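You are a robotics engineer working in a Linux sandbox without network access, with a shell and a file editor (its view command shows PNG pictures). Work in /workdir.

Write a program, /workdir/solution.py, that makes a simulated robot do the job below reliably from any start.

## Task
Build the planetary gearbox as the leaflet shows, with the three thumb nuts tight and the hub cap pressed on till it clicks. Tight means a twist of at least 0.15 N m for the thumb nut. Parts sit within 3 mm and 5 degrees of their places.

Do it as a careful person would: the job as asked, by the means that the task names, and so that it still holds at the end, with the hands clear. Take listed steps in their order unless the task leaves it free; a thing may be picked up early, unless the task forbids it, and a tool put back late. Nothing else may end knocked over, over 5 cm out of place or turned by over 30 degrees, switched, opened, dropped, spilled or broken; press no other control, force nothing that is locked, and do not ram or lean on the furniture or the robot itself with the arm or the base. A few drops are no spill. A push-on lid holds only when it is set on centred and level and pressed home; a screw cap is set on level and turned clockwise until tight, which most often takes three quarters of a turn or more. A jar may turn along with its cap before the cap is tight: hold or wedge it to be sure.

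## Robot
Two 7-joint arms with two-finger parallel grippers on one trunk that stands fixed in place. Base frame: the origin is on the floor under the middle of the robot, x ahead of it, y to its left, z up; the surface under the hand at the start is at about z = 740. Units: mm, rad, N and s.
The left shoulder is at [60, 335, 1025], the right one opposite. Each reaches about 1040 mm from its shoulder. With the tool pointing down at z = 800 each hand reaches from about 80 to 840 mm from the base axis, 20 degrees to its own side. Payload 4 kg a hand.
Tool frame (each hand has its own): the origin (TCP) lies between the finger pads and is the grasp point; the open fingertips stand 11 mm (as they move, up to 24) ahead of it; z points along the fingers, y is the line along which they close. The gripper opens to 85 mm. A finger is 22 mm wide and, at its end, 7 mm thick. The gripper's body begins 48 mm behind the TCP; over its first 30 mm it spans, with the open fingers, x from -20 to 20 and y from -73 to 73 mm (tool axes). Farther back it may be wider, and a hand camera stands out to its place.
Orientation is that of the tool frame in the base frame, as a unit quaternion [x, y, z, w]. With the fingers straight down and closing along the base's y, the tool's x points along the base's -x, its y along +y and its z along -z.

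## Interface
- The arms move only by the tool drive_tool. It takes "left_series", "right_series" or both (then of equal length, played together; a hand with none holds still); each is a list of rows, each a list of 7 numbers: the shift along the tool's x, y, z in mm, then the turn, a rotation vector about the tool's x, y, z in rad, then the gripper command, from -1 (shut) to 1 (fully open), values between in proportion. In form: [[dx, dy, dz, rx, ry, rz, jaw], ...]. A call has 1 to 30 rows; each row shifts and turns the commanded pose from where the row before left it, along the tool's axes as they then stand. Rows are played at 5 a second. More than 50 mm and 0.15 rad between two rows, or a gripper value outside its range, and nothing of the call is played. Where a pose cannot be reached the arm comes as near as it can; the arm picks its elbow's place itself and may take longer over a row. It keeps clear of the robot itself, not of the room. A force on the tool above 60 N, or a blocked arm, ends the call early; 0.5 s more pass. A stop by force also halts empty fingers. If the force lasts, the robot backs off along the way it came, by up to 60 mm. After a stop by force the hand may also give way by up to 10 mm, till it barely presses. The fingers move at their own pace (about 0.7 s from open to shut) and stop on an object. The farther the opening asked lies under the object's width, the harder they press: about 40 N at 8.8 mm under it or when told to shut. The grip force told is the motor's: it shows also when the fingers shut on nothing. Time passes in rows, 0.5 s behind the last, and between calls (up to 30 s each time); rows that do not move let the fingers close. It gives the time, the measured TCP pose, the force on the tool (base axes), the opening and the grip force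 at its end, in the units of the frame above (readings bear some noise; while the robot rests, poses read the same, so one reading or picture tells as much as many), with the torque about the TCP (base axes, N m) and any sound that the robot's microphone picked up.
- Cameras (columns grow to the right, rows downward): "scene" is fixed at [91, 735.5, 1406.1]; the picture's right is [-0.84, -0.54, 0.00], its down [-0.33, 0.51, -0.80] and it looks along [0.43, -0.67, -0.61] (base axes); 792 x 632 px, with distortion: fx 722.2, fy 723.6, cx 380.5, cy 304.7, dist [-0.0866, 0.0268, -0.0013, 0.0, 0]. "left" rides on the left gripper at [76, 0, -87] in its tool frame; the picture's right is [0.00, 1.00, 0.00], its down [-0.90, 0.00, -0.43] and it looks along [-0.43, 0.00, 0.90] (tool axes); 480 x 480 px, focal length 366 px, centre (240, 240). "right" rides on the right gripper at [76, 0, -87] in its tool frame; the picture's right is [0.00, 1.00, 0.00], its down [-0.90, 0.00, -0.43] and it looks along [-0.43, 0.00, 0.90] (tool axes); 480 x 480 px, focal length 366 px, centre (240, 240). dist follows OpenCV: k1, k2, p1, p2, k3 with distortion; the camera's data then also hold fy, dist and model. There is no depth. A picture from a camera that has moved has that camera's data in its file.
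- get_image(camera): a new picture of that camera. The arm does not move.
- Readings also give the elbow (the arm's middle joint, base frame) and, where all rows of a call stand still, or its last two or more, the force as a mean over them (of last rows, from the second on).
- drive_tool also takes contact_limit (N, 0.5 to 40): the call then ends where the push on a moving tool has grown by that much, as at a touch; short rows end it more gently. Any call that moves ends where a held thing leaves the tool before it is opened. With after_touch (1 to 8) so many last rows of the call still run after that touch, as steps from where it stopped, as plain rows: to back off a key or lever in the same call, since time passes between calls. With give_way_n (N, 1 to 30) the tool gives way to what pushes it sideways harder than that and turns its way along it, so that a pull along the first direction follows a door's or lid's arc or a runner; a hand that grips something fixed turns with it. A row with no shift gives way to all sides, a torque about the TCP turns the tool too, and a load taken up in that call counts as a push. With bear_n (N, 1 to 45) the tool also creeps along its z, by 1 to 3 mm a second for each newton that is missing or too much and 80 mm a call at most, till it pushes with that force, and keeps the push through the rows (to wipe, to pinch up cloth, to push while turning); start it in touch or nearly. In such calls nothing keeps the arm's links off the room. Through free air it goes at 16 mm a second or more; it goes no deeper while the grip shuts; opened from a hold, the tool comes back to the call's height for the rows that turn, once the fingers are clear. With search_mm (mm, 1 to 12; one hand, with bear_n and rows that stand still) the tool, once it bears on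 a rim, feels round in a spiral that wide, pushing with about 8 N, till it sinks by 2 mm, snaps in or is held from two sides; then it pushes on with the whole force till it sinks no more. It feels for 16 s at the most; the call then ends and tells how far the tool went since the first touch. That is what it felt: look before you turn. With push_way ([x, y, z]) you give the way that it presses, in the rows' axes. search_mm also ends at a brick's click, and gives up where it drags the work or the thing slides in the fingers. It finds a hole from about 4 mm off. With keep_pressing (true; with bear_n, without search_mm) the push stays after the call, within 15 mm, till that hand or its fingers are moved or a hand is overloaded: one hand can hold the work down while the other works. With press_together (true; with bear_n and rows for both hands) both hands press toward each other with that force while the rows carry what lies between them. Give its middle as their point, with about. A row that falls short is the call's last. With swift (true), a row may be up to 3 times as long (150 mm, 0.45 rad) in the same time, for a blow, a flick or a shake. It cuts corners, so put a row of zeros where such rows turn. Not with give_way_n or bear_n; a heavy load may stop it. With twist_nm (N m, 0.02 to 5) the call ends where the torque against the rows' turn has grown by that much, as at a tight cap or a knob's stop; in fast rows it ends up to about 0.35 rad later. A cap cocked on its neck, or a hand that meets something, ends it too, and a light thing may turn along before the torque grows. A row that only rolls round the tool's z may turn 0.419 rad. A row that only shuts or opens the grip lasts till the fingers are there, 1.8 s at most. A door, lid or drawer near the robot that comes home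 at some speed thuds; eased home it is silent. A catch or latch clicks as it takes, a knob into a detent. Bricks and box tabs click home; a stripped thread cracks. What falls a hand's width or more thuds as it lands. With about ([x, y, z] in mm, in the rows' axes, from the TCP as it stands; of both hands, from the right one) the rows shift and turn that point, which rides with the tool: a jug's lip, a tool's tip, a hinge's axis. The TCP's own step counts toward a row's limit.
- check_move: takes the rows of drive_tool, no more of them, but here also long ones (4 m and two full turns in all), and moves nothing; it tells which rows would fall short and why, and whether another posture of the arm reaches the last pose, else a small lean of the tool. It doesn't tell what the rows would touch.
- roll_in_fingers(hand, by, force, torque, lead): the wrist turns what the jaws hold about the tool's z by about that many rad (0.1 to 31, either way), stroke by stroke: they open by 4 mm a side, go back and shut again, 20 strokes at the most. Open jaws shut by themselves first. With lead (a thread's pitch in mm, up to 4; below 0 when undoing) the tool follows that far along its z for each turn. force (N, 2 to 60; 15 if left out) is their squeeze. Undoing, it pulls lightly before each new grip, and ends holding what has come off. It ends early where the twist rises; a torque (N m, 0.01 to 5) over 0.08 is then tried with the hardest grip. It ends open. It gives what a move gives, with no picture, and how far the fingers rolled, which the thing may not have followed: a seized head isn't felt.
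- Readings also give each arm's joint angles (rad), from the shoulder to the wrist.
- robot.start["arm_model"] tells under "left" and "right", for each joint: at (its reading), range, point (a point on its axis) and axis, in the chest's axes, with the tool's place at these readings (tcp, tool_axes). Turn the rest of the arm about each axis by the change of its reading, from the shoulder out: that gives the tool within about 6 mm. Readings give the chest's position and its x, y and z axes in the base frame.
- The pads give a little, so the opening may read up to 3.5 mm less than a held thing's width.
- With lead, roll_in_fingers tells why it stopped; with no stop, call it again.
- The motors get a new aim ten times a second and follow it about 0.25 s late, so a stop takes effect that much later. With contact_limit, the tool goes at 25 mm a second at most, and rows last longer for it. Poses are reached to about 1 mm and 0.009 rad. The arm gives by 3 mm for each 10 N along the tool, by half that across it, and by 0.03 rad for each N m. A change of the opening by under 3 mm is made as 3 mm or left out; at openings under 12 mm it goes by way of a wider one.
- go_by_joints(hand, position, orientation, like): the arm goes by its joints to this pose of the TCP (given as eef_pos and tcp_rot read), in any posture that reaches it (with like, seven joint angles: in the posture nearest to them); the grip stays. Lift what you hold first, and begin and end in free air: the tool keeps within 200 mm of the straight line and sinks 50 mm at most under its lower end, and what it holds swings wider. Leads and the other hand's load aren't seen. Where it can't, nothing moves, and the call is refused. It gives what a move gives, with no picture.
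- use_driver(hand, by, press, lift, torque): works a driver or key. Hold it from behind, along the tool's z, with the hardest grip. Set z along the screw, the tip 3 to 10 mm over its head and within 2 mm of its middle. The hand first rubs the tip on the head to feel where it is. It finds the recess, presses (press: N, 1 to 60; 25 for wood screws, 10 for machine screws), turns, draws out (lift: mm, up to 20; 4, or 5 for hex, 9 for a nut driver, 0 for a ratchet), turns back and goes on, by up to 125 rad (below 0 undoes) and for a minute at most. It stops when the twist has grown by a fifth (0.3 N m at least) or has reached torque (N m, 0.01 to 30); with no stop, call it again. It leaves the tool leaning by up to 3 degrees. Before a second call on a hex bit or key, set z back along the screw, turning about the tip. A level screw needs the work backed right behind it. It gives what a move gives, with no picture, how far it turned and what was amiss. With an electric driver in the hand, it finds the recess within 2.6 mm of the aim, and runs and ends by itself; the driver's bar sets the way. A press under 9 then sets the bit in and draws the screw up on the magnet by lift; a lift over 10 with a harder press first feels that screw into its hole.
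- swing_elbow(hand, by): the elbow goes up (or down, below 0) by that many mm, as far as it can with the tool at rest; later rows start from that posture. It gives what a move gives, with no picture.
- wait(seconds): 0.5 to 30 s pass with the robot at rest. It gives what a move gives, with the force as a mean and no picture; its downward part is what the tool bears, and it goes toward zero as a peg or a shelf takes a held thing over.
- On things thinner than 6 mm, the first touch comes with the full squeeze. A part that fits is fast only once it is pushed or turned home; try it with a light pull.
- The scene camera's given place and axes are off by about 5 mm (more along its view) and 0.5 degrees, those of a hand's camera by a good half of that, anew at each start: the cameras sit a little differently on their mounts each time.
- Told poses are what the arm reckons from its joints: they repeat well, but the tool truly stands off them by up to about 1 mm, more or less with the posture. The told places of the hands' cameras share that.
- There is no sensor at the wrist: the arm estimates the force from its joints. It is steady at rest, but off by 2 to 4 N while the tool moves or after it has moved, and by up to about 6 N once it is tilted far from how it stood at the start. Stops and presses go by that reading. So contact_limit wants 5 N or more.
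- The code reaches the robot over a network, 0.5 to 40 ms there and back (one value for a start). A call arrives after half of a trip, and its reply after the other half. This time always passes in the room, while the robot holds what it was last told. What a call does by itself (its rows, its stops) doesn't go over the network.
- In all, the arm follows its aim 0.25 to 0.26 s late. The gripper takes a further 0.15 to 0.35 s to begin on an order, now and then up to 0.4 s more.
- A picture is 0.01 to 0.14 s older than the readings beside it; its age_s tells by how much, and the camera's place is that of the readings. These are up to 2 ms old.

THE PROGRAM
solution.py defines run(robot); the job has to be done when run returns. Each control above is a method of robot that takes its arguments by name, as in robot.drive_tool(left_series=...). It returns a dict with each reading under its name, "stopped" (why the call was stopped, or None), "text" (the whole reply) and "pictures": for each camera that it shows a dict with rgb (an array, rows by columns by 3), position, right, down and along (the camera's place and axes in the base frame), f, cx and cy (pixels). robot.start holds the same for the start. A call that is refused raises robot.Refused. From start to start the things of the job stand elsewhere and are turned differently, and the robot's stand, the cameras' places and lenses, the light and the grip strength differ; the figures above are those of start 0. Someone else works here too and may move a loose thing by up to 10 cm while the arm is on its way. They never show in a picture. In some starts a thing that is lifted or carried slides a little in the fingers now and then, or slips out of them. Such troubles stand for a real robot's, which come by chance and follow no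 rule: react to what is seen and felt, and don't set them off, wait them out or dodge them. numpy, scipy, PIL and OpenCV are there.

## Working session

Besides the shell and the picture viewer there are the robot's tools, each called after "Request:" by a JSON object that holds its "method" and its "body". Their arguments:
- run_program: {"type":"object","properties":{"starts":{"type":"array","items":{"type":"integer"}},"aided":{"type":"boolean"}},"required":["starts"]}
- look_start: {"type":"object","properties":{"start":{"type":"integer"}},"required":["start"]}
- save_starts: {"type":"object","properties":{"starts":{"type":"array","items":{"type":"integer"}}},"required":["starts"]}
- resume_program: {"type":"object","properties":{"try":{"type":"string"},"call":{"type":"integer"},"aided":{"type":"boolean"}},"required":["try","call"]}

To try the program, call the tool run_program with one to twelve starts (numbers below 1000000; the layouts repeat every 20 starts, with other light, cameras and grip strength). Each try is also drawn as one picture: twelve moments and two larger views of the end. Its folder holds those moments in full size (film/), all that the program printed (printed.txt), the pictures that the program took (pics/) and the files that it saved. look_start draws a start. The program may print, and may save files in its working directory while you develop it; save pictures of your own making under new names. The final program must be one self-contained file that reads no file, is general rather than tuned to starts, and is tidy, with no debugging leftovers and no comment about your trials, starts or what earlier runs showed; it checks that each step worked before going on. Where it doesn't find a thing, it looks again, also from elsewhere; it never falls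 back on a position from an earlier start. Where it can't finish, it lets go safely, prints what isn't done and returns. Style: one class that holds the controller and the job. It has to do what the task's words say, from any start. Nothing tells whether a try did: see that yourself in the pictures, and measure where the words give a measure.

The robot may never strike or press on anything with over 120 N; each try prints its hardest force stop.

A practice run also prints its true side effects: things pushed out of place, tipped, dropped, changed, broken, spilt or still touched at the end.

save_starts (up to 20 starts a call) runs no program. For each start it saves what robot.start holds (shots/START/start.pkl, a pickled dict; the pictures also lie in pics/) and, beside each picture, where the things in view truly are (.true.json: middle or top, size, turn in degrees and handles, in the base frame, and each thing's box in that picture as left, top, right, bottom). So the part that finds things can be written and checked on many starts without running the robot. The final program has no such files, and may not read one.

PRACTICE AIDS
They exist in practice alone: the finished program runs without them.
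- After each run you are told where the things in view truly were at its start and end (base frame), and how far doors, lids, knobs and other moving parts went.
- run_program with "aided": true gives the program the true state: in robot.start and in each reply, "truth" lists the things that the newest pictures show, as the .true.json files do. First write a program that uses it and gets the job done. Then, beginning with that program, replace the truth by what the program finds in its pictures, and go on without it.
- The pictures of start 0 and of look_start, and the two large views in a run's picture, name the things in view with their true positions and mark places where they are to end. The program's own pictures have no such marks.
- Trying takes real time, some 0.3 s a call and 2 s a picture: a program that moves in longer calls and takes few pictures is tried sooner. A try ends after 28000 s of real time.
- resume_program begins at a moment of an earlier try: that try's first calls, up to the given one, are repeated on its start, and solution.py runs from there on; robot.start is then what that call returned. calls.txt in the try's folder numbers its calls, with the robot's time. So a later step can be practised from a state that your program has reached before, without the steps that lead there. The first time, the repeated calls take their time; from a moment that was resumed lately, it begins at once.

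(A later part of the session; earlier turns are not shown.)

View /workdir/runs/045_start123/film.png

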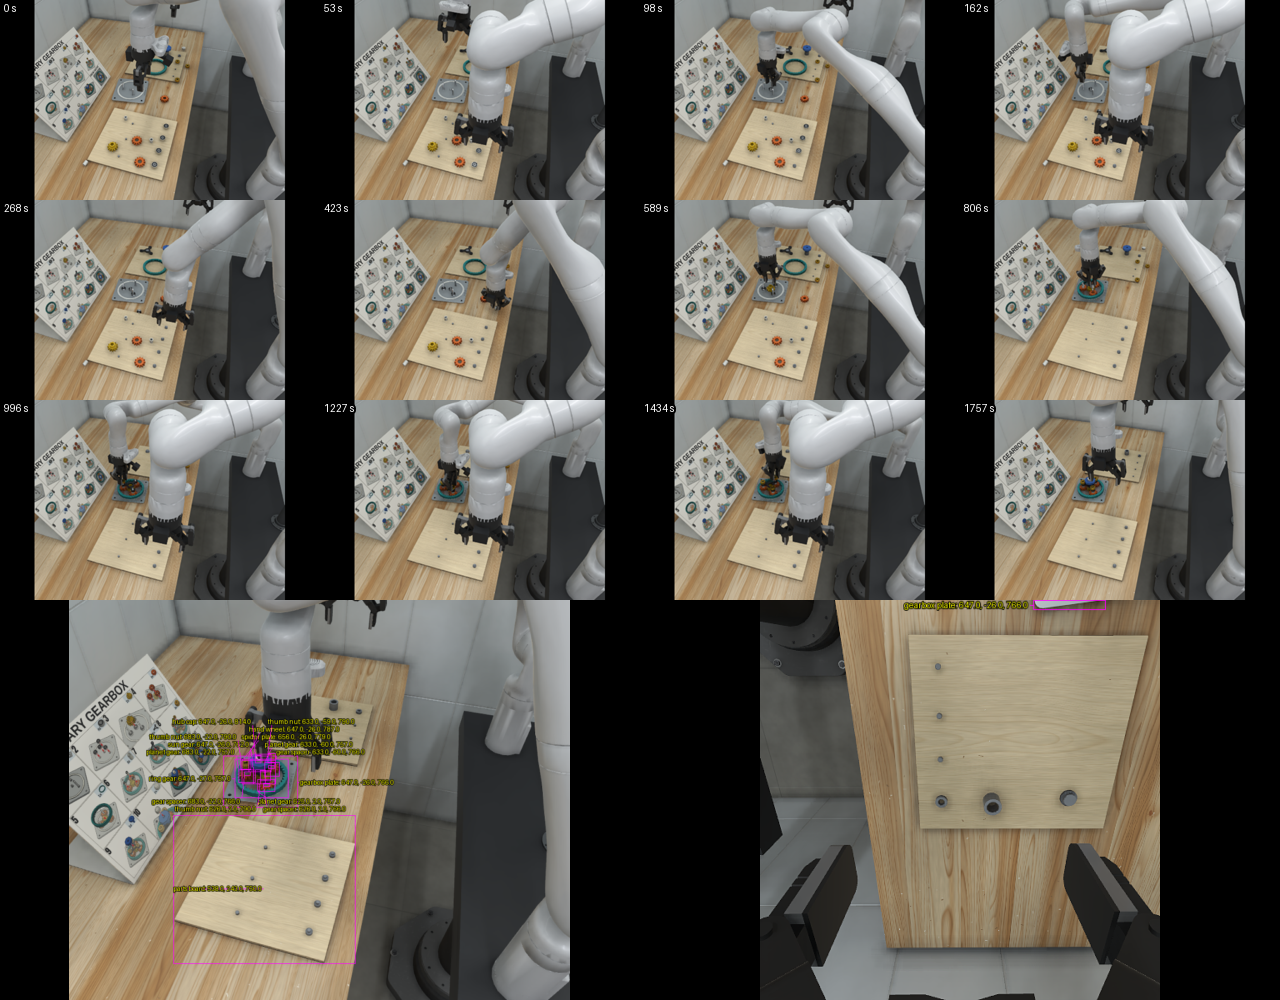

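```bash
cd /workdir; ls runs/045_start128 runs/045_start128/film; ls runs/045_start128/pics | tail -5
```

```text
runs/045_start128:
calls.txt
film
film.png
pics
printed.txt
solution.py

runs/045_start128/film:
00_0s.png
01_46s.png
02_99s.png
03_147s.png
04_234s.png
05_358s.png
06_556s.png
07_724s.png
08_890s.png
09_1043s.png
10_1284s.png
11_1581s.png
982_right.png
988_right.json
988_right.png
994_right.json
994_right.png
```

Request:
{"method": "run_program", "body": {"starts": [132,133,134,135,136,137,138,139,145,148,153,157]}}

```text
start 132: the program ran to its end; ended at 1270 s after 967 calls; force stops 0; side effects: none; picture: runs/046_start132/film.png
truly, at the start (base frame, mm): gearbox plate middle [528.0, -10.0, 766.0], turned -80.0 degrees; ball bearing middle [344.0, 325.0, 758.0], turned -88.0 degrees; ball bearing middle [347.0, 265.0, 758.0], turned -88.0 degrees; ball bearing middle [349.0, 205.0, 758.0], turned -88.0 degrees; ball bearing middle [352.0, 146.0, 758.0], turned -88.0 degrees; planet gear middle [420.0, 334.0, 756.0], turned 173.0 degrees; gear spacer middle [589.0, 263.0, 758.0], turned -119.0 degrees; planet gear middle [418.0, 238.0, 756.0], turned -77.0 degrees; gear spacer middle [482.0, 185.0, 758.0], turned 45.0 degrees; planet gear middle [421.0, 138.0, 756.0], turned -28.0 degrees; gear spacer middle [495.0, 131.0, 758.0], turned 85.0 degrees; sun gear middle [498.0, 272.0, 761.0], turned -80.0 degrees; ring gear middle [503.0, -183.0, 756.0], turned -88.0 degrees; spider plate middle [565.0, -343.0, 758.0], turned -73.0 degrees; hand wheel middle [404.0, -364.0, 772.0], turned -165.0 degrees; thumb nut middle [404.0, -166.0, 756.0], turned -77.0 degrees
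truly, at the end (base frame, mm): gearbox plate middle [524.0, -10.0, 766.0], turned -83.0 degrees; planet gear middle [502.0, 19.0, 757.0], turned -142.0 degrees; planet gear middle [560.0, -5.0, 757.0], turned -143.0 degrees; gear spacer middle [502.0, 19.0, 766.0], turned 48.0 degrees; planet gear middle [511.0, -43.0, 757.0], turned -53.0 degrees; sun gear middle [525.0, -9.0, 762.0], turned -66.0 degrees; ring gear middle [524.0, -9.0, 757.0], turned -137.0 degrees; spider plate middle [533.0, -8.0, 779.0], turned -82.0 degrees; hand wheel middle [525.0, -9.0, 787.0], turned -130.0 degrees; thumb nut middle [510.0, -43.0, 790.0], turned -55.0 degrees; thumb nut middle [502.0, 19.0, 790.0], turned -132.0 degrees; thumb nut middle [560.0, -5.0, 790.0], turned -10.0 degrees; hub cap middle [525.0, -9.0, 814.0], turned -149.0 degrees; parts board middle [453.0, 240.0, 750.0], turned -88.0 degrees; parts board middle [480.0, -262.0, 756.0], turned -93.0 degrees; leaflet middle [788.0, -82.0, 873.0], turned -98.0 degrees
The gearbox is built.

start 133: the program ran to its end; ended at 2233 s after 1704 calls; force stops 0; side effects: none; picture: runs/046_start133/film.png
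truly, at the start (base frame, mm): gearbox plate middle [435.0, 45.0, 766.0], turned -83.0 degrees; ball bearing middle [305.0, 390.0, 758.0], turned -90.0 degrees; ball bearing middle [305.0, 330.0, 758.0], turned -90.0 degrees; ball bearing middle [305.0, 270.0, 758.0], turned -90.0 degrees; planet gear middle [332.0, 447.0, 753.0], turned -144.0 degrees; gear spacer middle [355.0, 338.0, 758.0], turned -14.0 degrees; planet gear middle [259.0, 290.0, 754.0], turned 179.0 degrees; gear spacer middle [478.0, 180.0, 758.0], turned -5.0 degrees; planet gear middle [375.0, 220.0, 756.0], turned -68.0 degrees; gear spacer middle [338.0, 275.0, 758.0], turned 177.0 degrees; sun gear middle [537.0, 421.0, 761.0], turned 0.0 degrees; ring gear middle [421.0, -148.0, 756.0], turned -85.0 degrees; spider plate middle [511.0, -279.0, 758.0], turned -69.0 degrees; hand wheel middle [392.0, -260.0, 772.0], turned 9.0 degrees; thumb nut middle [256.0, -129.0, 747.0], turned -136.0 degrees; thumb nut middle [267.0, -171.0, 750.0], turned 27.0 degrees
truly, at the end (base frame, mm): gearbox plate middle [434.0, 46.0, 766.0], turned -89.0 degrees; planet gear middle [469.0, 47.0, 757.0], turned 132.0 degrees; gear spacer middle [415.0, 77.0, 766.0], turned 18.0 degrees; planet gear middle [415.0, 77.0, 757.0], turned 132.0 degrees; gear spacer middle [417.0, 15.0, 766.0], turned -35.0 degrees; planet gear middle [416.0, 15.0, 757.0], turned -108.0 degrees; gear spacer middle [469.0, 47.0, 766.0], turned -2.0 degrees; sun gear middle [434.0, 47.0, 762.0], turned -25.0 degrees; ring gear middle [433.0, 46.0, 757.0], turned -150.0 degrees; spider plate middle [442.0, 46.0, 779.0], turned -89.0 degrees; hand wheel middle [434.0, 47.0, 787.0], turned 34.0 degrees; thumb nut middle [416.0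, 15.0, 790.0], turned -116.0 degrees; thumb nut middle [470.0, 47.0, 790.0], turned -90.0 degrees; thumb nut middle [415.0, 77.0, 790.0], turned -26.0 degrees; hub cap middle [434.0, 47.0, 814.0], turned 140.0 degrees; parts board middle [410.0, 300.0, 750.0], turned -90.0 degrees
the bearing is not in the fingers
the nut is not tight
the nut is not tight
the nut is not tight
the nut is not tight
the nut is not tight
the wheel is not in the fingers
Not done: a nut is not known to be fast

start 134: the program ran to its end; ended at 1426 s after 1033 calls; force stops 0; side effects: none; picture: runs/046_start134/film.png
truly, at the start (base frame, mm): gearbox plate middle [505.0, 85.0, 766.0], turned -90.0 degrees; ball bearing middle [355.0, 440.0, 758.0], turned -90.0 degrees; ball bearing middle [355.0, 380.0, 758.0], turned -90.0 degrees; ball bearing middle [355.0, 320.0, 758.0], turned -90.0 degrees; ball bearing middle [355.0, 260.0, 758.0], turned -90.0 degrees; planet gear middle [631.0, 451.0, 747.0], turned -59.0 degrees; gear spacer middle [570.0, 428.0, 758.0], turned -152.0 degrees; planet gear middle [444.0, 335.0, 756.0], turned 169.0 degrees; gear spacer middle [496.0, 336.0, 758.0], turned 68.0 degrees; planet gear middle [425.0, 203.0, 752.0], turned -122.0 degrees; gear spacer middle [495.0, 280.0, 758.0], turned -90.0 degrees; sun gear middle [613.0, 375.0, 759.0], turned 165.0 degrees; ring gear middle [514.0, -84.0, 756.0], turned -100.0 degrees; spider plate middle [549.0, -257.0, 758.0], turned -70.0 degrees; hand wheel middle [424.0, -342.0, 763.0], turned -109.0 degrees; thumb nut middle [294.0, -62.0, 747.0], turned -161.0 degrees
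truly, at the end (base frame, mm): gearbox plate middle [500.0, 91.0, 766.0], turned -96.0 degrees; planet gear middle [479.0, 62.0, 757.0], turned -172.0 degrees; gear spacer middle [536.0, 88.0, 766.0], turned -68.0 degrees; planet gear middle [536.0, 88.0, 757.0], turned -53.0 degrees; gear spacer middle [486.0, 124.0, 766.0], turned 92.0 degrees; planet gear middle [486.0, 124.0, 757.0], turned -81.0 degrees; sun gear middle [501.0, 92.0, 762.0], turned 174.0 degrees; ring gear middle [500.0, 91.0, 757.0], turned -46.0 degrees; spider plate middle [509.0, 91.0, 779.0], turned -96.0 degrees; thumb nut middle [479.0, 62.0, 790.0], turned 35.0 degrees; thumb nut middle [486.0, 124.0, 790.0], turned -82.0 degrees; thumb nut middle [536.0, 87.0, 790.0], turned 84.0 degrees; parts board middle [460.0, -180.0, 756.0], turned -90.0 degrees; parts board middle [460.0, 350.0, 750.0], turned -90.0 degrees; leaflet middle [774.0, 31.0, 873.0], turned -90.0 degrees
The gearbox is built.

start 135: the program ran to its end; ended at 1276 s after 981 calls; force stops 0; side effects: none; picture: runs/046_start135/film.png
truly, at the start (base frame, mm): gearbox plate middle [564.0, -9.0, 766.0], turned -94.0 degrees; ball bearing middle [405.0, 340.0, 758.0], turned -90.0 degrees; ball bearing middle [405.0, 280.0, 758.0], turned -90.0 degrees; ball bearing middle [405.0, 220.0, 758.0], turned -90.0 degrees; ball bearing middle [405.0, 160.0, 758.0], turned -90.0 degrees; planet gear middle [593.0, 305.0, 756.0], turned -123.0 degrees; gear spacer middle [659.0, 393.0, 749.0], turned -1.0 degrees; planet gear middle [580.0, 126.0, 756.0], turned -99.0 degrees; gear spacer middle [543.0, 230.0, 758.0], turned -115.0 degrees; planet gear middle [450.0, 131.0, 756.0], turned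 -176.0 degrees; gear spacer middle [372.0, 198.0, 758.0], turned 116.0 degrees; sun gear middle [603.0, 384.0, 761.0], turned -124.0 degrees; ring gear middle [528.0, -191.0, 756.0], turned -109.0 degrees; spider plate middle [599.0, -357.0, 758.0], turned -70.0 degrees; hand wheel middle [335.0, -414.0, 763.0], turned -74.0 degrees; thumb nut middle [355.0, -151.0, 750.0], turned 71.0 degrees
truly, at the end (base frame, mm): gearbox plate middle [559.0, -12.0, 766.0], turned -96.0 degrees; planet gear middle [537.0, -41.0, 757.0], turned -171.0 degrees; gear spacer middle [595.0, -15.0, 766.0], turned 82.0 degrees; planet gear middle [595.0, -15.0, 757.0], turned -22.0 degrees; gear spacer middle [538.0, -41.0, 766.0], turned -149.0 degrees; planet gear middle [544.0, 21.0, 757.0], turned -171.0 degrees; gear spacer middle [544.0, 21.0, 766.0], turned -164.0 degrees; sun gear middle [559.0, -11.0, 762.0], turned -126.0 degrees; ring gear middle [559.0, -12.0, 757.0], turned -176.0 degrees; spider plate middle [568.0, -13.0, 779.0], turned -96.0 degrees; hand wheel middle [559.0, -11.0, 787.0], turned -67.0 degrees; thumb nut middle [544.0, 21.0, 790.0], turned -142.0 degrees; thumb nut middle [595.0, -15.0, 790.0], turned -13.0 degrees; thumb nut middle [538.0, -41.0, 790.0], turned -11.0 degrees; hub cap middle [559.0, -11.0, 814.0], turned -166.0 degrees; parts board middle [510.0, -280.0, 756.0], turned -90.0 degrees
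The gearbox is built.

start 136: the program ran to its end; ended at 1572 s after 1132 calls; force stops 0; side effects: none; picture: runs/046_start136/film.png
truly, at the start (base frame, mm): gearbox plate middle [567.0, 85.0, 766.0], turned 66.0 degrees; ball bearing middle [405.0, 440.0, 758.0], turned -90.0 degrees; ball bearing middle [405.0, 380.0, 758.0], turned -90.0 degrees; ball bearing middle [405.0, 320.0, 758.0], turned -90.0 degrees; ball bearing middle [405.0, 260.0, 758.0], turned -90.0 degrees; planet gear middle [593.0, 448.0, 756.0], turned -108.0 degrees; gear spacer middle [392.0, 473.0, 758.0], turned -157.0 degrees; planet gear middle [475.0, 350.0, 756.0], turned -79.0 degrees; gear spacer middle [524.0, 340.0, 758.0], turned -134.0 degrees; planet gear middle [515.0, 253.0, 756.0], turned 60.0 degrees; gear spacer middle [570.0, 299.0, 758.0], turned -96.0 degrees; sun gear middle [671.0, 410.0, 757.0], turned -179.0 degrees; ring gear middle [516.0, -111.0, 756.0], turned -92.0 degrees; spider plate middle [598.0, -257.0, 758.0], turned -70.0 degrees; hand wheel middle [352.0, -339.0, 763.0], turned 71.0 degrees; thumb nut middle [373.0, -122.0, 756.0], turned -104.0 degrees
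truly, at the end (base frame, mm): gearbox plate middle [562.0, 81.0, 766.0], turned 63.0 degrees; planet gear middle [564.0, 45.0, 757.0], turned -61.0 degrees; planet gear middle [529.0, 97.0, 757.0], turned -59.0 degrees; gear spacer middle [591.0, 101.0, 766.0], turned -162.0 degrees; planet gear middle [591.0, 101.0, 757.0], turned 29.0 degrees; gear spacer middle [529.0, 97.0, 766.0], turned -4.0 degrees; sun gear middle [562.0, 81.0, 762.0], turned -157.0 degrees; ring gear middle [562.0, 81.0, 757.0], turned -173.0 degrees; spider plate middle [569.0, 86.0, 779.0], turned -56.0 degrees; hand wheel middle [562.0, 82.0, 787.0], turned -39.0 degrees; thumb nut middle [592.0, 101.0, 790.0], turned 57.0 degrees; thumb nut middle [529.0, 97.0, 790.0], turned 73.0 degrees; thumb nut middle [564.0, 45.0, 790.0], turned 40.0 degrees; hub cap middle [562.0, 82.0, 814.0], turned 147.0 degrees; parts board middle [510.0, 350.0, 750.0], turned -90.0 degrees; parts board middle [510.0, -180.0, 756.0], turned -90.0 degrees
the nut is not in the fingers
The gearbox is built.

start 137: the program ran to its end; ended at 472 s after 343 calls; force stops 0; side effects: none; picture: runs/046_start137/film.png
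truly, at the start (base frame, mm): gearbox plate middle [480.0, -104.0, 766.0], turned -9.0 degrees; ball bearing middle [355.0, 240.0, 758.0], turned -90.0 degrees; ball bearing middle [355.0, 180.0, 758.0], turned -90.0 degrees; ball bearing middle [355.0, 120.0, 758.0], turned -90.0 degrees; ball bearing middle [355.0, 60.0, 758.0], turned -90.0 degrees; planet gear middle [582.0, 276.0, 756.0], turned 121.0 degrees; gear spacer middle [423.0, 295.0, 749.0], turned 96.0 degrees; planet gear middle [508.0, 43.0, 756.0], turned 95.0 degrees; gear spacer middle [353.0, 19.0, 758.0], turned 137.0 degrees; planet gear middle [430.0, 34.0, 756.0], turned -27.0 degrees; gear spacer middle [608.0, 3.0, 747.0], turned 13.0 degrees; sun gear middle [574.0, 163.0, 761.0], turned 29.0 degrees; ring gear middle [510.0, -295.0, 756.0], turned -108.0 degrees; spider plate middle [548.0, -457.0, 758.0], turned -70.0 degrees; hand wheel middle [297.0, -525.0, 763.0], turned 62.0 degrees; thumb nut middle [363.0, -268.0, 756.0], turned -52.0 degrees
truly, at the end (base frame, mm): gearbox plate middle [458.0, -83.0, 766.0], turned -19.0 degrees; ball bearing middle [470.0, -49.0, 753.0], turned -121.0 degrees; ball bearing middle [482.0, -110.0, 753.0], turned -52.0 degrees; ball bearing middle [423.0, -90.0, 753.0], turned -171.0 degrees; planet gear middle [482.0, -110.0, 757.0], turned 167.0 degrees; planet gear middle [470.0, -49.0, 757.0], turned 77.0 degrees; gear spacer middle [352.0, 19.0, 758.0], turned 137.0 degrees; planet gear middle [423.0, -90.0, 757.0], turned -107.0 degrees; gear spacer middle [608.0, 3.0, 747.0], turned 13.0 degrees; sun gear middle [459.0, -83.0, 762.0], turned 22.0 degrees; ring gear middle [475.0, -142.0, 766.0], turned -100.0 degrees; spider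 plate middle [548.0, -457.0, 758.0], turned -70.0 degrees; hand wheel middle [297.0, -525.0, 763.0], turned 62.0 degrees; thumb nut middle [363.0, -268.0, 756.0], turned -52.0 degrees; thumb nut middle [350.0, -340.0, 756.0], turned -90.0 degrees; thumb nut middle [305.0, -371.0, 750.0], turned 154.0 degrees
the ring does not lie well in the fingers
the ring is not in the fingers
the plate was not found
Not done: a ring is not fitted; a spacer is not fitted; a spacer is not fitted; a spacer is not fitted; a spider is not fitted; a nut is not fitted; a nut is not fitted; a nut is not fitted; a wheel is not fitted; a cap is not fitted

start 138: the program ran to its end; ended at 1312 s after 1013 calls; force stops 0; side effects: none; picture: runs/046_start138/film.png
truly, at the start (base frame, mm): gearbox plate middle [532.0, -5.0, 766.0], turned -90.0 degrees; ball bearing middle [355.0, 340.0, 758.0], turned -90.0 degrees; ball bearing middle [355.0, 280.0, 758.0], turned -90.0 degrees; ball bearing middle [355.0, 220.0, 758.0], turned -90.0 degrees; ball bearing middle [355.0, 160.0, 758.0], turned -90.0 degrees; planet gear middle [575.0, 366.0, 756.0], turned -159.0 degrees; gear spacer middle [476.0, 299.0, 758.0], turned 19.0 degrees; planet gear middle [433.0, 239.0, 756.0], turned -35.0 degrees; gear spacer middle [492.0, 216.0, 758.0], turned 16.0 degrees; planet gear middle [465.0, 116.0, 756.0], turned 86.0 degrees; gear spacer middle [306.0, 162.0, 749.0], turned -46.0 degrees; sun gear middle [381.0, 408.0, 752.0], turned 160.0 degrees; ring gear middle [485.0, -182.0, 756.0], turned 12.0 degrees; spider plate middle [548.0, -357.0, 758.0], turned -70.0 degrees; thumb nut middle [308.0, -242.0, 751.0], turned 138.0 degrees; thumb nut middle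 [466.0, -291.0, 756.0], turned -24.0 degrees
truly, at the end (base frame, mm): gearbox plate middle [528.0, -10.0, 766.0], turned -93.0 degrees; planet gear middle [508.0, -40.0, 757.0], turned 167.0 degrees; gear spacer middle [508.0, -41.0, 766.0], turned -15.0 degrees; planet gear middle [511.0, 22.0, 757.0], turned -14.0 degrees; gear spacer middle [563.0, -12.0, 766.0], turned 103.0 degrees; planet gear middle [564.0, -12.0, 757.0], turned 165.0 degrees; gear spacer middle [511.0, 22.0, 766.0], turned -17.0 degrees; sun gear middle [528.0, -9.0, 762.0], turned 142.0 degrees; ring gear middle [528.0, -10.0, 757.0], turned -52.0 degrees; spider plate middle [536.0, -11.0, 779.0], turned -93.0 degrees; hand wheel middle [528.0, -9.0, 787.0], turned 82.0 degrees; thumb nut middle [508.0, -40.0, 790.0], turned -83.0 degrees; thumb nut middle [564.0, -11.0, 790.0], turned 65.0 degrees; thumb nut middle [511.0, 22.0, 790.0], turned -78.0 degrees; hub cap middle [528.0, -9.0, 814.0], turned -52.0 degrees; parts board middle [460.0, -280.0, 756.0], turned -90.0 degrees
The gearbox is built.

start 139: the program ran to its end; ended at 1361 s after 992 calls; force stops 0; side effects: none; picture: runs/046_start139/film.png
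truly, at the start (base frame, mm): gearbox plate middle [577.0, 41.0, 766.0], turned -95.0 degrees; ball bearing middle [455.0, 390.0, 758.0], turned -90.0 degrees; ball bearing middle [455.0, 330.0, 758.0], turned -90.0 degrees; ball bearing middle [455.0, 270.0, 758.0], turned -90.0 degrees; ball bearing middle [455.0, 210.0, 758.0], turned -90.0 degrees; planet gear middle [635.0, 366.0, 756.0], turned -2.0 degrees; gear spacer middle [570.0, 321.0, 758.0], turned 0.0 degrees; planet gear middle [627.0, 196.0, 756.0], turned -30.0 degrees; gear spacer middle [422.0, 285.0, 758.0], turned 9.0 degrees; planet gear middle [515.0, 170.0, 756.0], turned -2.0 degrees; gear spacer middle [440.0, 176.0, 758.0], turned 99.0 degrees; sun gear middle [557.0, 456.0, 757.0], turned -175.0 degrees; ring gear middle [602.0, -148.0, 756.0], turned 116.0 degrees; spider plate middle [649.0, -307.0, 758.0], turned -70.0 degrees; hand wheel middle [550.0, -393.0, 763.0], turned 158.0 degrees; thumb nut middle [427.0, -106.0, 756.0], turned -89.0 degrees
truly, at the end (base frame, mm): gearbox plate middle [572.0, 42.0, 766.0], turned -97.0 degrees; planet gear middle [551.0, 13.0, 757.0], turned -47.0 degrees; gear spacer middle [558.0, 74.0, 766.0], turned -34.0 degrees; planet gear middle [558.0, 74.0, 757.0], turned -15.0 degrees; gear spacer middle [551.0, 13.0, 766.0], turned -87.0 degrees; planet gear middle [608.0, 37.0, 757.0], turned 73.0 degrees; gear spacer middle [608.0, 37.0, 766.0], turned -174.0 degrees; sun gear middle [572.0, 42.0, 762.0], turned 167.0 degrees; ring gear middle [572.0, 41.0, 757.0], turned 55.0 degrees; thumb nut middle [550.0, 13.0, 790.0], turned -52.0 degrees; parts board middle [559.0, 300.0, 750.0], turned -90.0 degrees; parts board middle [560.0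, -230.0, 756.0], turned -90.0 degrees
The gearbox is built.

start 145: the program ran to its end; ended at 1349 s after 1003 calls; force stops 0; side effects: none; picture: runs/046_start145/film.png
truly, at the start (base frame, mm): gearbox plate middle [561.0, -62.0, 766.0], turned 89.0 degrees; ball bearing middle [355.0, 290.0, 758.0], turned -90.0 degrees; ball bearing middle [355.0, 230.0, 758.0], turned -90.0 degrees; ball bearing middle [355.0, 170.0, 758.0], turned -90.0 degrees; ball bearing middle [355.0, 110.0, 758.0], turned -90.0 degrees; planet gear middle [446.0, 216.0, 756.0], turned 159.0 degrees; gear spacer middle [519.0, 265.0, 758.0], turned 77.0 degrees; planet gear middle [524.0, 71.0, 756.0], turned -168.0 degrees; gear spacer middle [495.0, 210.0, 758.0], turned -90.0 degrees; planet gear middle [395.0, -69.0, 747.0], turned 41.0 degrees; gear spacer middle [587.0, 68.0, 758.0], turned -156.0 degrees; sun gear middle [555.0, 317.0, 761.0], turned 95.0 degrees; ring gear middle [465.0, -234.0, 756.0], turned -6.0 degrees; spider plate middle [548.0, -407.0, 758.0], turned -70.0 degrees; hand wheel middle [343.0, -473.0, 763.0], turned 98.0 degrees; thumb nut middle [306.0, -196.0, 750.0], turned 171.0 degrees
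truly, at the end (base frame, mm): gearbox plate middle [555.0, -65.0, 766.0], turned 86.0 degrees; planet gear middle [571.0, -98.0, 757.0], turned 131.0 degrees; gear spacer middle [575.0, -36.0, 766.0], turned 11.0 degrees; planet gear middle [519.0, -64.0, 757.0], turned -79.0 degrees; gear spacer middle [519.0, -63.0, 766.0], turned -4.0 degrees; planet gear middle [575.0, -36.0, 757.0], turned 11.0 degrees; gear spacer middle [571.0, -98.0, 766.0], turned -131.0 degrees; sun gear middle [555.0, -65.0, 762.0], turned 88.0 degrees; ring gear middle [555.0, -66.0, 757.0], turned -13.0 degrees; spider plate middle [560.0, -58.0, 779.0], turned -34.0 degrees; hand wheel middle [555.0, -65.0, 787.0], turned 94.0 degrees; thumb nut middle [575.0, -35.0, 790.0], turned 154.0 degrees; thumb nut middle [519.0, -63.0, 790.0], turned -12.0 degrees; hub cap middle [555.0, -65.0, 814.0], turned -137.0 degrees; parts board middle [460.0, -330.0, 756.0], turned -90.0 degrees; parts board middle [459.0, 200.0, 750.0], turned -90.0 degrees
the nut is not in the fingers
the nut is not in the fingers
The gearbox is built.

start 148: the program ran to its end; ended at 1560 s after 1161 calls; force stops 0; side effects: none; picture: runs/046_start148/film.png
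truly, at the start (base frame, mm): gearbox plate middle [531.0, 32.0, 766.0], turned -108.0 degrees; ball bearing middle [355.0, 390.0, 758.0], turned -90.0 degrees; ball bearing middle [355.0, 330.0, 758.0], turned -90.0 degrees; ball bearing middle [355.0, 270.0, 758.0], turned -90.0 degrees; ball bearing middle [355.0, 210.0, 758.0], turned -90.0 degrees; planet gear middle [416.0, 453.0, 752.0], turned 91.0 degrees; gear spacer middle [328.0, 453.0, 749.0], turned 152.0 degrees; planet gear middle [425.0, 300.0, 756.0], turned -79.0 degrees; gear spacer middle [292.0, 301.0, 747.0], turned -90.0 degrees; planet gear middle [377.0, 68.0, 747.0], turned 108.0 degrees; gear spacer middle [499.0, 259.0, 758.0], turned 139.0 degrees; sun gear middle [598.0, 438.0, 759.0], turned -38.0 degrees; ring gear middle [530.0, -154.0, 756.0], turned -6.0 degrees; spider plate middle [548.0, -307.0, 758.0], turned -70.0 degrees; hand wheel middle [425.0, -397.0, 763.0], turned 94.0 degrees; thumb nut middle [305.0, -184.0, 749.0], turned -107.0 degrees
truly, at the end (base frame, mm): gearbox plate middle [528.0, 31.0, 766.0], turned -111.0 degrees; planet gear middle [522.0, 67.0, 757.0], turned 96.0 degrees; planet gear middle [562.0, 19.0, 757.0], turned 6.0 degrees; planet gear middle [500.0, 8.0, 757.0], turned 65.0 degrees; sun gear middle [528.0, 31.0, 762.0], turned -62.0 degrees; ring gear middle [528.0, 31.0, 757.0], turned -87.0 degrees; spider plate middle [536.0, 28.0, 779.0], turned -111.0 degrees; hand wheel middle [528.0, 31.0, 787.0], turned 114.0 degrees; thumb nut middle [562.0, 19.0, 790.0], turned 36.0 degrees; thumb nut middle [522.0, 67.0, 790.0], turned -1.0 degrees; thumb nut middle [500.0, 8.0, 790.0], turned -4.0 degrees; hub cap middle [528.0, 31.0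, 814.0], turned -81.0 degrees; parts board middle [460.0, -230.0, 756.0], turned -90.0 degrees; parts board middle [459.0, 300.0, 750.0], turned -90.0 degrees; leaflet middle [772.0, 49.0, 873.0], turned -89.0 degrees
The gearbox is built.

start 153: the program ran to its end; ended at 1554 s after 1146 calls; force stops 0; side effects: none; picture: runs/046_start153/film.png
truly, at the start (base frame, mm): gearbox plate middle [435.0, 45.0, 766.0], turned -83.0 degrees; ball bearing middle [305.0, 390.0, 758.0], turned -90.0 degrees; ball bearing middle [305.0, 330.0, 758.0], turned -90.0 degrees; ball bearing middle [305.0, 270.0, 758.0], turned -90.0 degrees; ball bearing middle [305.0, 210.0, 758.0], turned -90.0 degrees; planet gear middle [332.0, 447.0, 753.0], turned -144.0 degrees; gear spacer middle [355.0, 338.0, 758.0], turned -14.0 degrees; planet gear middle [259.0, 290.0, 754.0], turned 179.0 degrees; gear spacer middle [478.0, 180.0, 758.0], turned -5.0 degrees; planet gear middle [375.0, 220.0, 756.0], turned -68.0 degrees; gear spacer middle [338.0, 275.0, 758.0], turned 177.0 degrees; sun gear middle [537.0, 421.0, 761.0], turned 0.0 degrees; ring gear middle [421.0, -148.0, 756.0], turned -85.0 degrees; spider plate middle [511.0, -279.0, 758.0], turned -69.0 degrees; hand wheel middle [392.0, -260.0, 772.0], turned 9.0 degrees; thumb nut middle [256.0, -129.0, 747.0], turned -136.0 degrees
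truly, at the end (base frame, mm): gearbox plate middle [437.0, 46.0, 766.0], turned -87.0 degrees; planet gear middle [473.0, 48.0, 757.0], turned 103.0 degrees; planet gear middle [421.0, 13.0, 757.0], turned 45.0 degrees; gear spacer middle [417.0, 75.0, 766.0], turned 29.0 degrees; planet gear middle [416.0, 75.0, 757.0], turned -44.0 degrees; sun gear middle [437.0, 46.0, 762.0], turned 10.0 degrees; ring gear middle [437.0, 45.0, 757.0], turned -147.0 degrees; spider plate middle [446.0, 46.0, 779.0], turned -86.0 degrees; hand wheel middle [438.0, 46.0, 787.0], turned 70.0 degrees; thumb nut middle [421.0, 13.0, 790.0], turned -120.0 degrees; thumb nut middle [417.0, 76.0, 790.0], turned 61.0 degrees; thumb nut middle [473.0, 48.0, 790.0], turned -32.0 degrees; hub cap middle [438.0, 46.0, 814.0], turned 31.0 degrees; parts board middle [422.0, -203.0, 756.0], turned -89.0 degrees; parts board middle [410.0, 300.0, 750.0], turned -90.0 degrees; leaflet middle [698.0, 98.0, 873.0], turned -89.0 degrees
The gearbox is built.

start 157: the program ran to its end; ended at 1262 s after 938 calls; force stops 0; side effects: none; picture: runs/046_start157/film.png
truly, at the start (base frame, mm): gearbox plate middle [480.0, -104.0, 766.0], turned -9.0 degrees; ball bearing middle [355.0, 240.0, 758.0], turned -90.0 degrees; ball bearing middle [355.0, 180.0, 758.0], turned -90.0 degrees; ball bearing middle [355.0, 120.0, 758.0], turned -90.0 degrees; ball bearing middle [355.0, 60.0, 758.0], turned -90.0 degrees; planet gear middle [582.0, 276.0, 756.0], turned 121.0 degrees; gear spacer middle [423.0, 295.0, 749.0], turned 96.0 degrees; planet gear middle [508.0, 43.0, 756.0], turned 95.0 degrees; gear spacer middle [353.0, 19.0, 758.0], turned 137.0 degrees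; planet gear middle [430.0, 34.0, 756.0], turned -27.0 degrees; gear spacer middle [608.0, 3.0, 747.0], turned 13.0 degrees; sun gear middle [574.0, 163.0, 761.0], turned 29.0 degrees; ring gear middle [510.0, -295.0, 756.0], turned -108.0 degrees; spider plate middle [549.0, -457.0, 758.0], turned -70.0 degrees; thumb nut middle [363.0, -268.0, 756.0], turned -52.0 degrees; thumb nut middle [350.0, -340.0, 756.0], turned -90.0 degrees
truly, at the end (base frame, mm): gearbox plate middle [477.0, -106.0, 766.0], turned -12.0 degrees; planet gear middle [503.0, -130.0, 757.0], turned 172.0 degrees; gear spacer middle [443.0, -117.0, 766.0], turned 20.0 degrees; planet gear middle [485.0, -71.0, 757.0], turned 84.0 degrees; gear spacer middle [484.0, -71.0, 766.0], turned 128.0 degrees; planet gear middle [442.0, -117.0, 757.0], turned -98.0 degrees; gear spacer middle [503.0, -130.0, 766.0], turned 125.0 degrees; sun gear middle [477.0, -106.0, 762.0], turned 27.0 degrees; ring gear middle [477.0, -106.0, 757.0], turned -96.0 degrees; spider plate middle [483.0, -112.0, 779.0], turned -132.0 degrees; hand wheel middle [478.0, -106.0, 787.0], turned 86.0 degrees; thumb nut middle [442.0, -117.0, 790.0], turned 60.0 degrees; thumb nut middle [484.0, -70.0, 790.0], turned 18.0 degrees; thumb nut middle [503.0, -130.0, 790.0], turned -3.0 degrees; hub cap middle [478.0, -106.0, 814.0], turned 165.0 degrees; parts board middle [460.0, -380.0, 756.0], turned -90.0 degrees
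The gearbox is built.
```

```bash
cd /workdir; ls runs/046_start137/pics | sort -n | tail -50 | grep png | tr '\n' ' '; echo; tail -75 runs/046_start137/calls.txt | cut -c1-220
```

```text
299_right.png 301_right.png 303_right.png 307_left.png 309_left.png 313_left.png 318_left.png 324_left.png 329_left.png 331_left.png 333_left.png 337_right.png 339_right.png 342_right.png 349_right.png 355_right.png 357_right.png 360_left.png 362_left.png 366_right.png 369_left.png 371_left.png 374_right.png 378_left.png 381_left.png 
269 365.3 s drive_tool
270 366.2 s drive_tool
271 366.2 s get_image
272 367.4 s drive_tool
273 367.4 s get_image
274 376.5 s check_move
275 377.9 s drive_tool
276 377.9 s get_image
277 380.1 s drive_tool
278 381.4 s drive_tool
279 382.5 s drive_tool
280 386.5 s drive_tool
281 386.5 s get_image
282 387.3 s drive_tool
283 389.5 s drive_tool
284 390.4 s drive_tool
285 391.3 s drive_tool
286 394.3 s drive_tool
287 394.3 s get_image
288 395.9 s drive_tool
289 397.2 s drive_tool
290 398.4 s drive_tool
291 398.4 s get_image
292 400.3 s drive_tool
293 400.3 s get_image
294 403.7 s drive_tool
295 403.7 s get_image
296 407.4 s drive_tool
297 408.9 s drive_tool
298 409.9 s drive_tool
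299 409.9 s get_image
300 411.1 s drive_tool
301 411.1 s get_image
302 412.6 s check_move
303 414.4 s drive_tool
304 414.4 s get_image
305 416.6 s drive_tool
306 417.9 s drive_tool
307 419.1 s drive_tool
308 421.6 s drive_tool
309 422.5 s drive_tool
310 422.6 s get_image
311 423.4 s drive_tool
312 424.4 s drive_tool
313 425.6 s drive_tool
314 426.7 s drive_tool
315 428.3 s drive_tool
316 428.4 s get_image
317 430.4 s drive_tool
318 430.4 s get_image
319 433.7 s drive_tool
320 437.2 s drive_tool
321 437.2 s get_image
322 439.2 s drive_tool
323 439.2 s get_image
324 442.4 s drive_tool
325 444.7 s drive_tool
326 444.7 s get_image
327 446.7 s drive_tool
328 448.8 s drive_tool
329 448.9 s get_image
330 451.3 s drive_tool
331 451.3 s get_image
332 455.1 s drive_tool
333 458.2 s drive_tool
334 458.2 s get_image
335 460.4 s drive_tool
336 463.5 s drive_tool
337 464.4 s drive_tool
338 464.4 s get_image
339 466.9 s drive_tool
340 466.9 s get_image
341 467.7 s drive_tool
342 470.2 s drive_tool
343 472.1 s drive_tool
```

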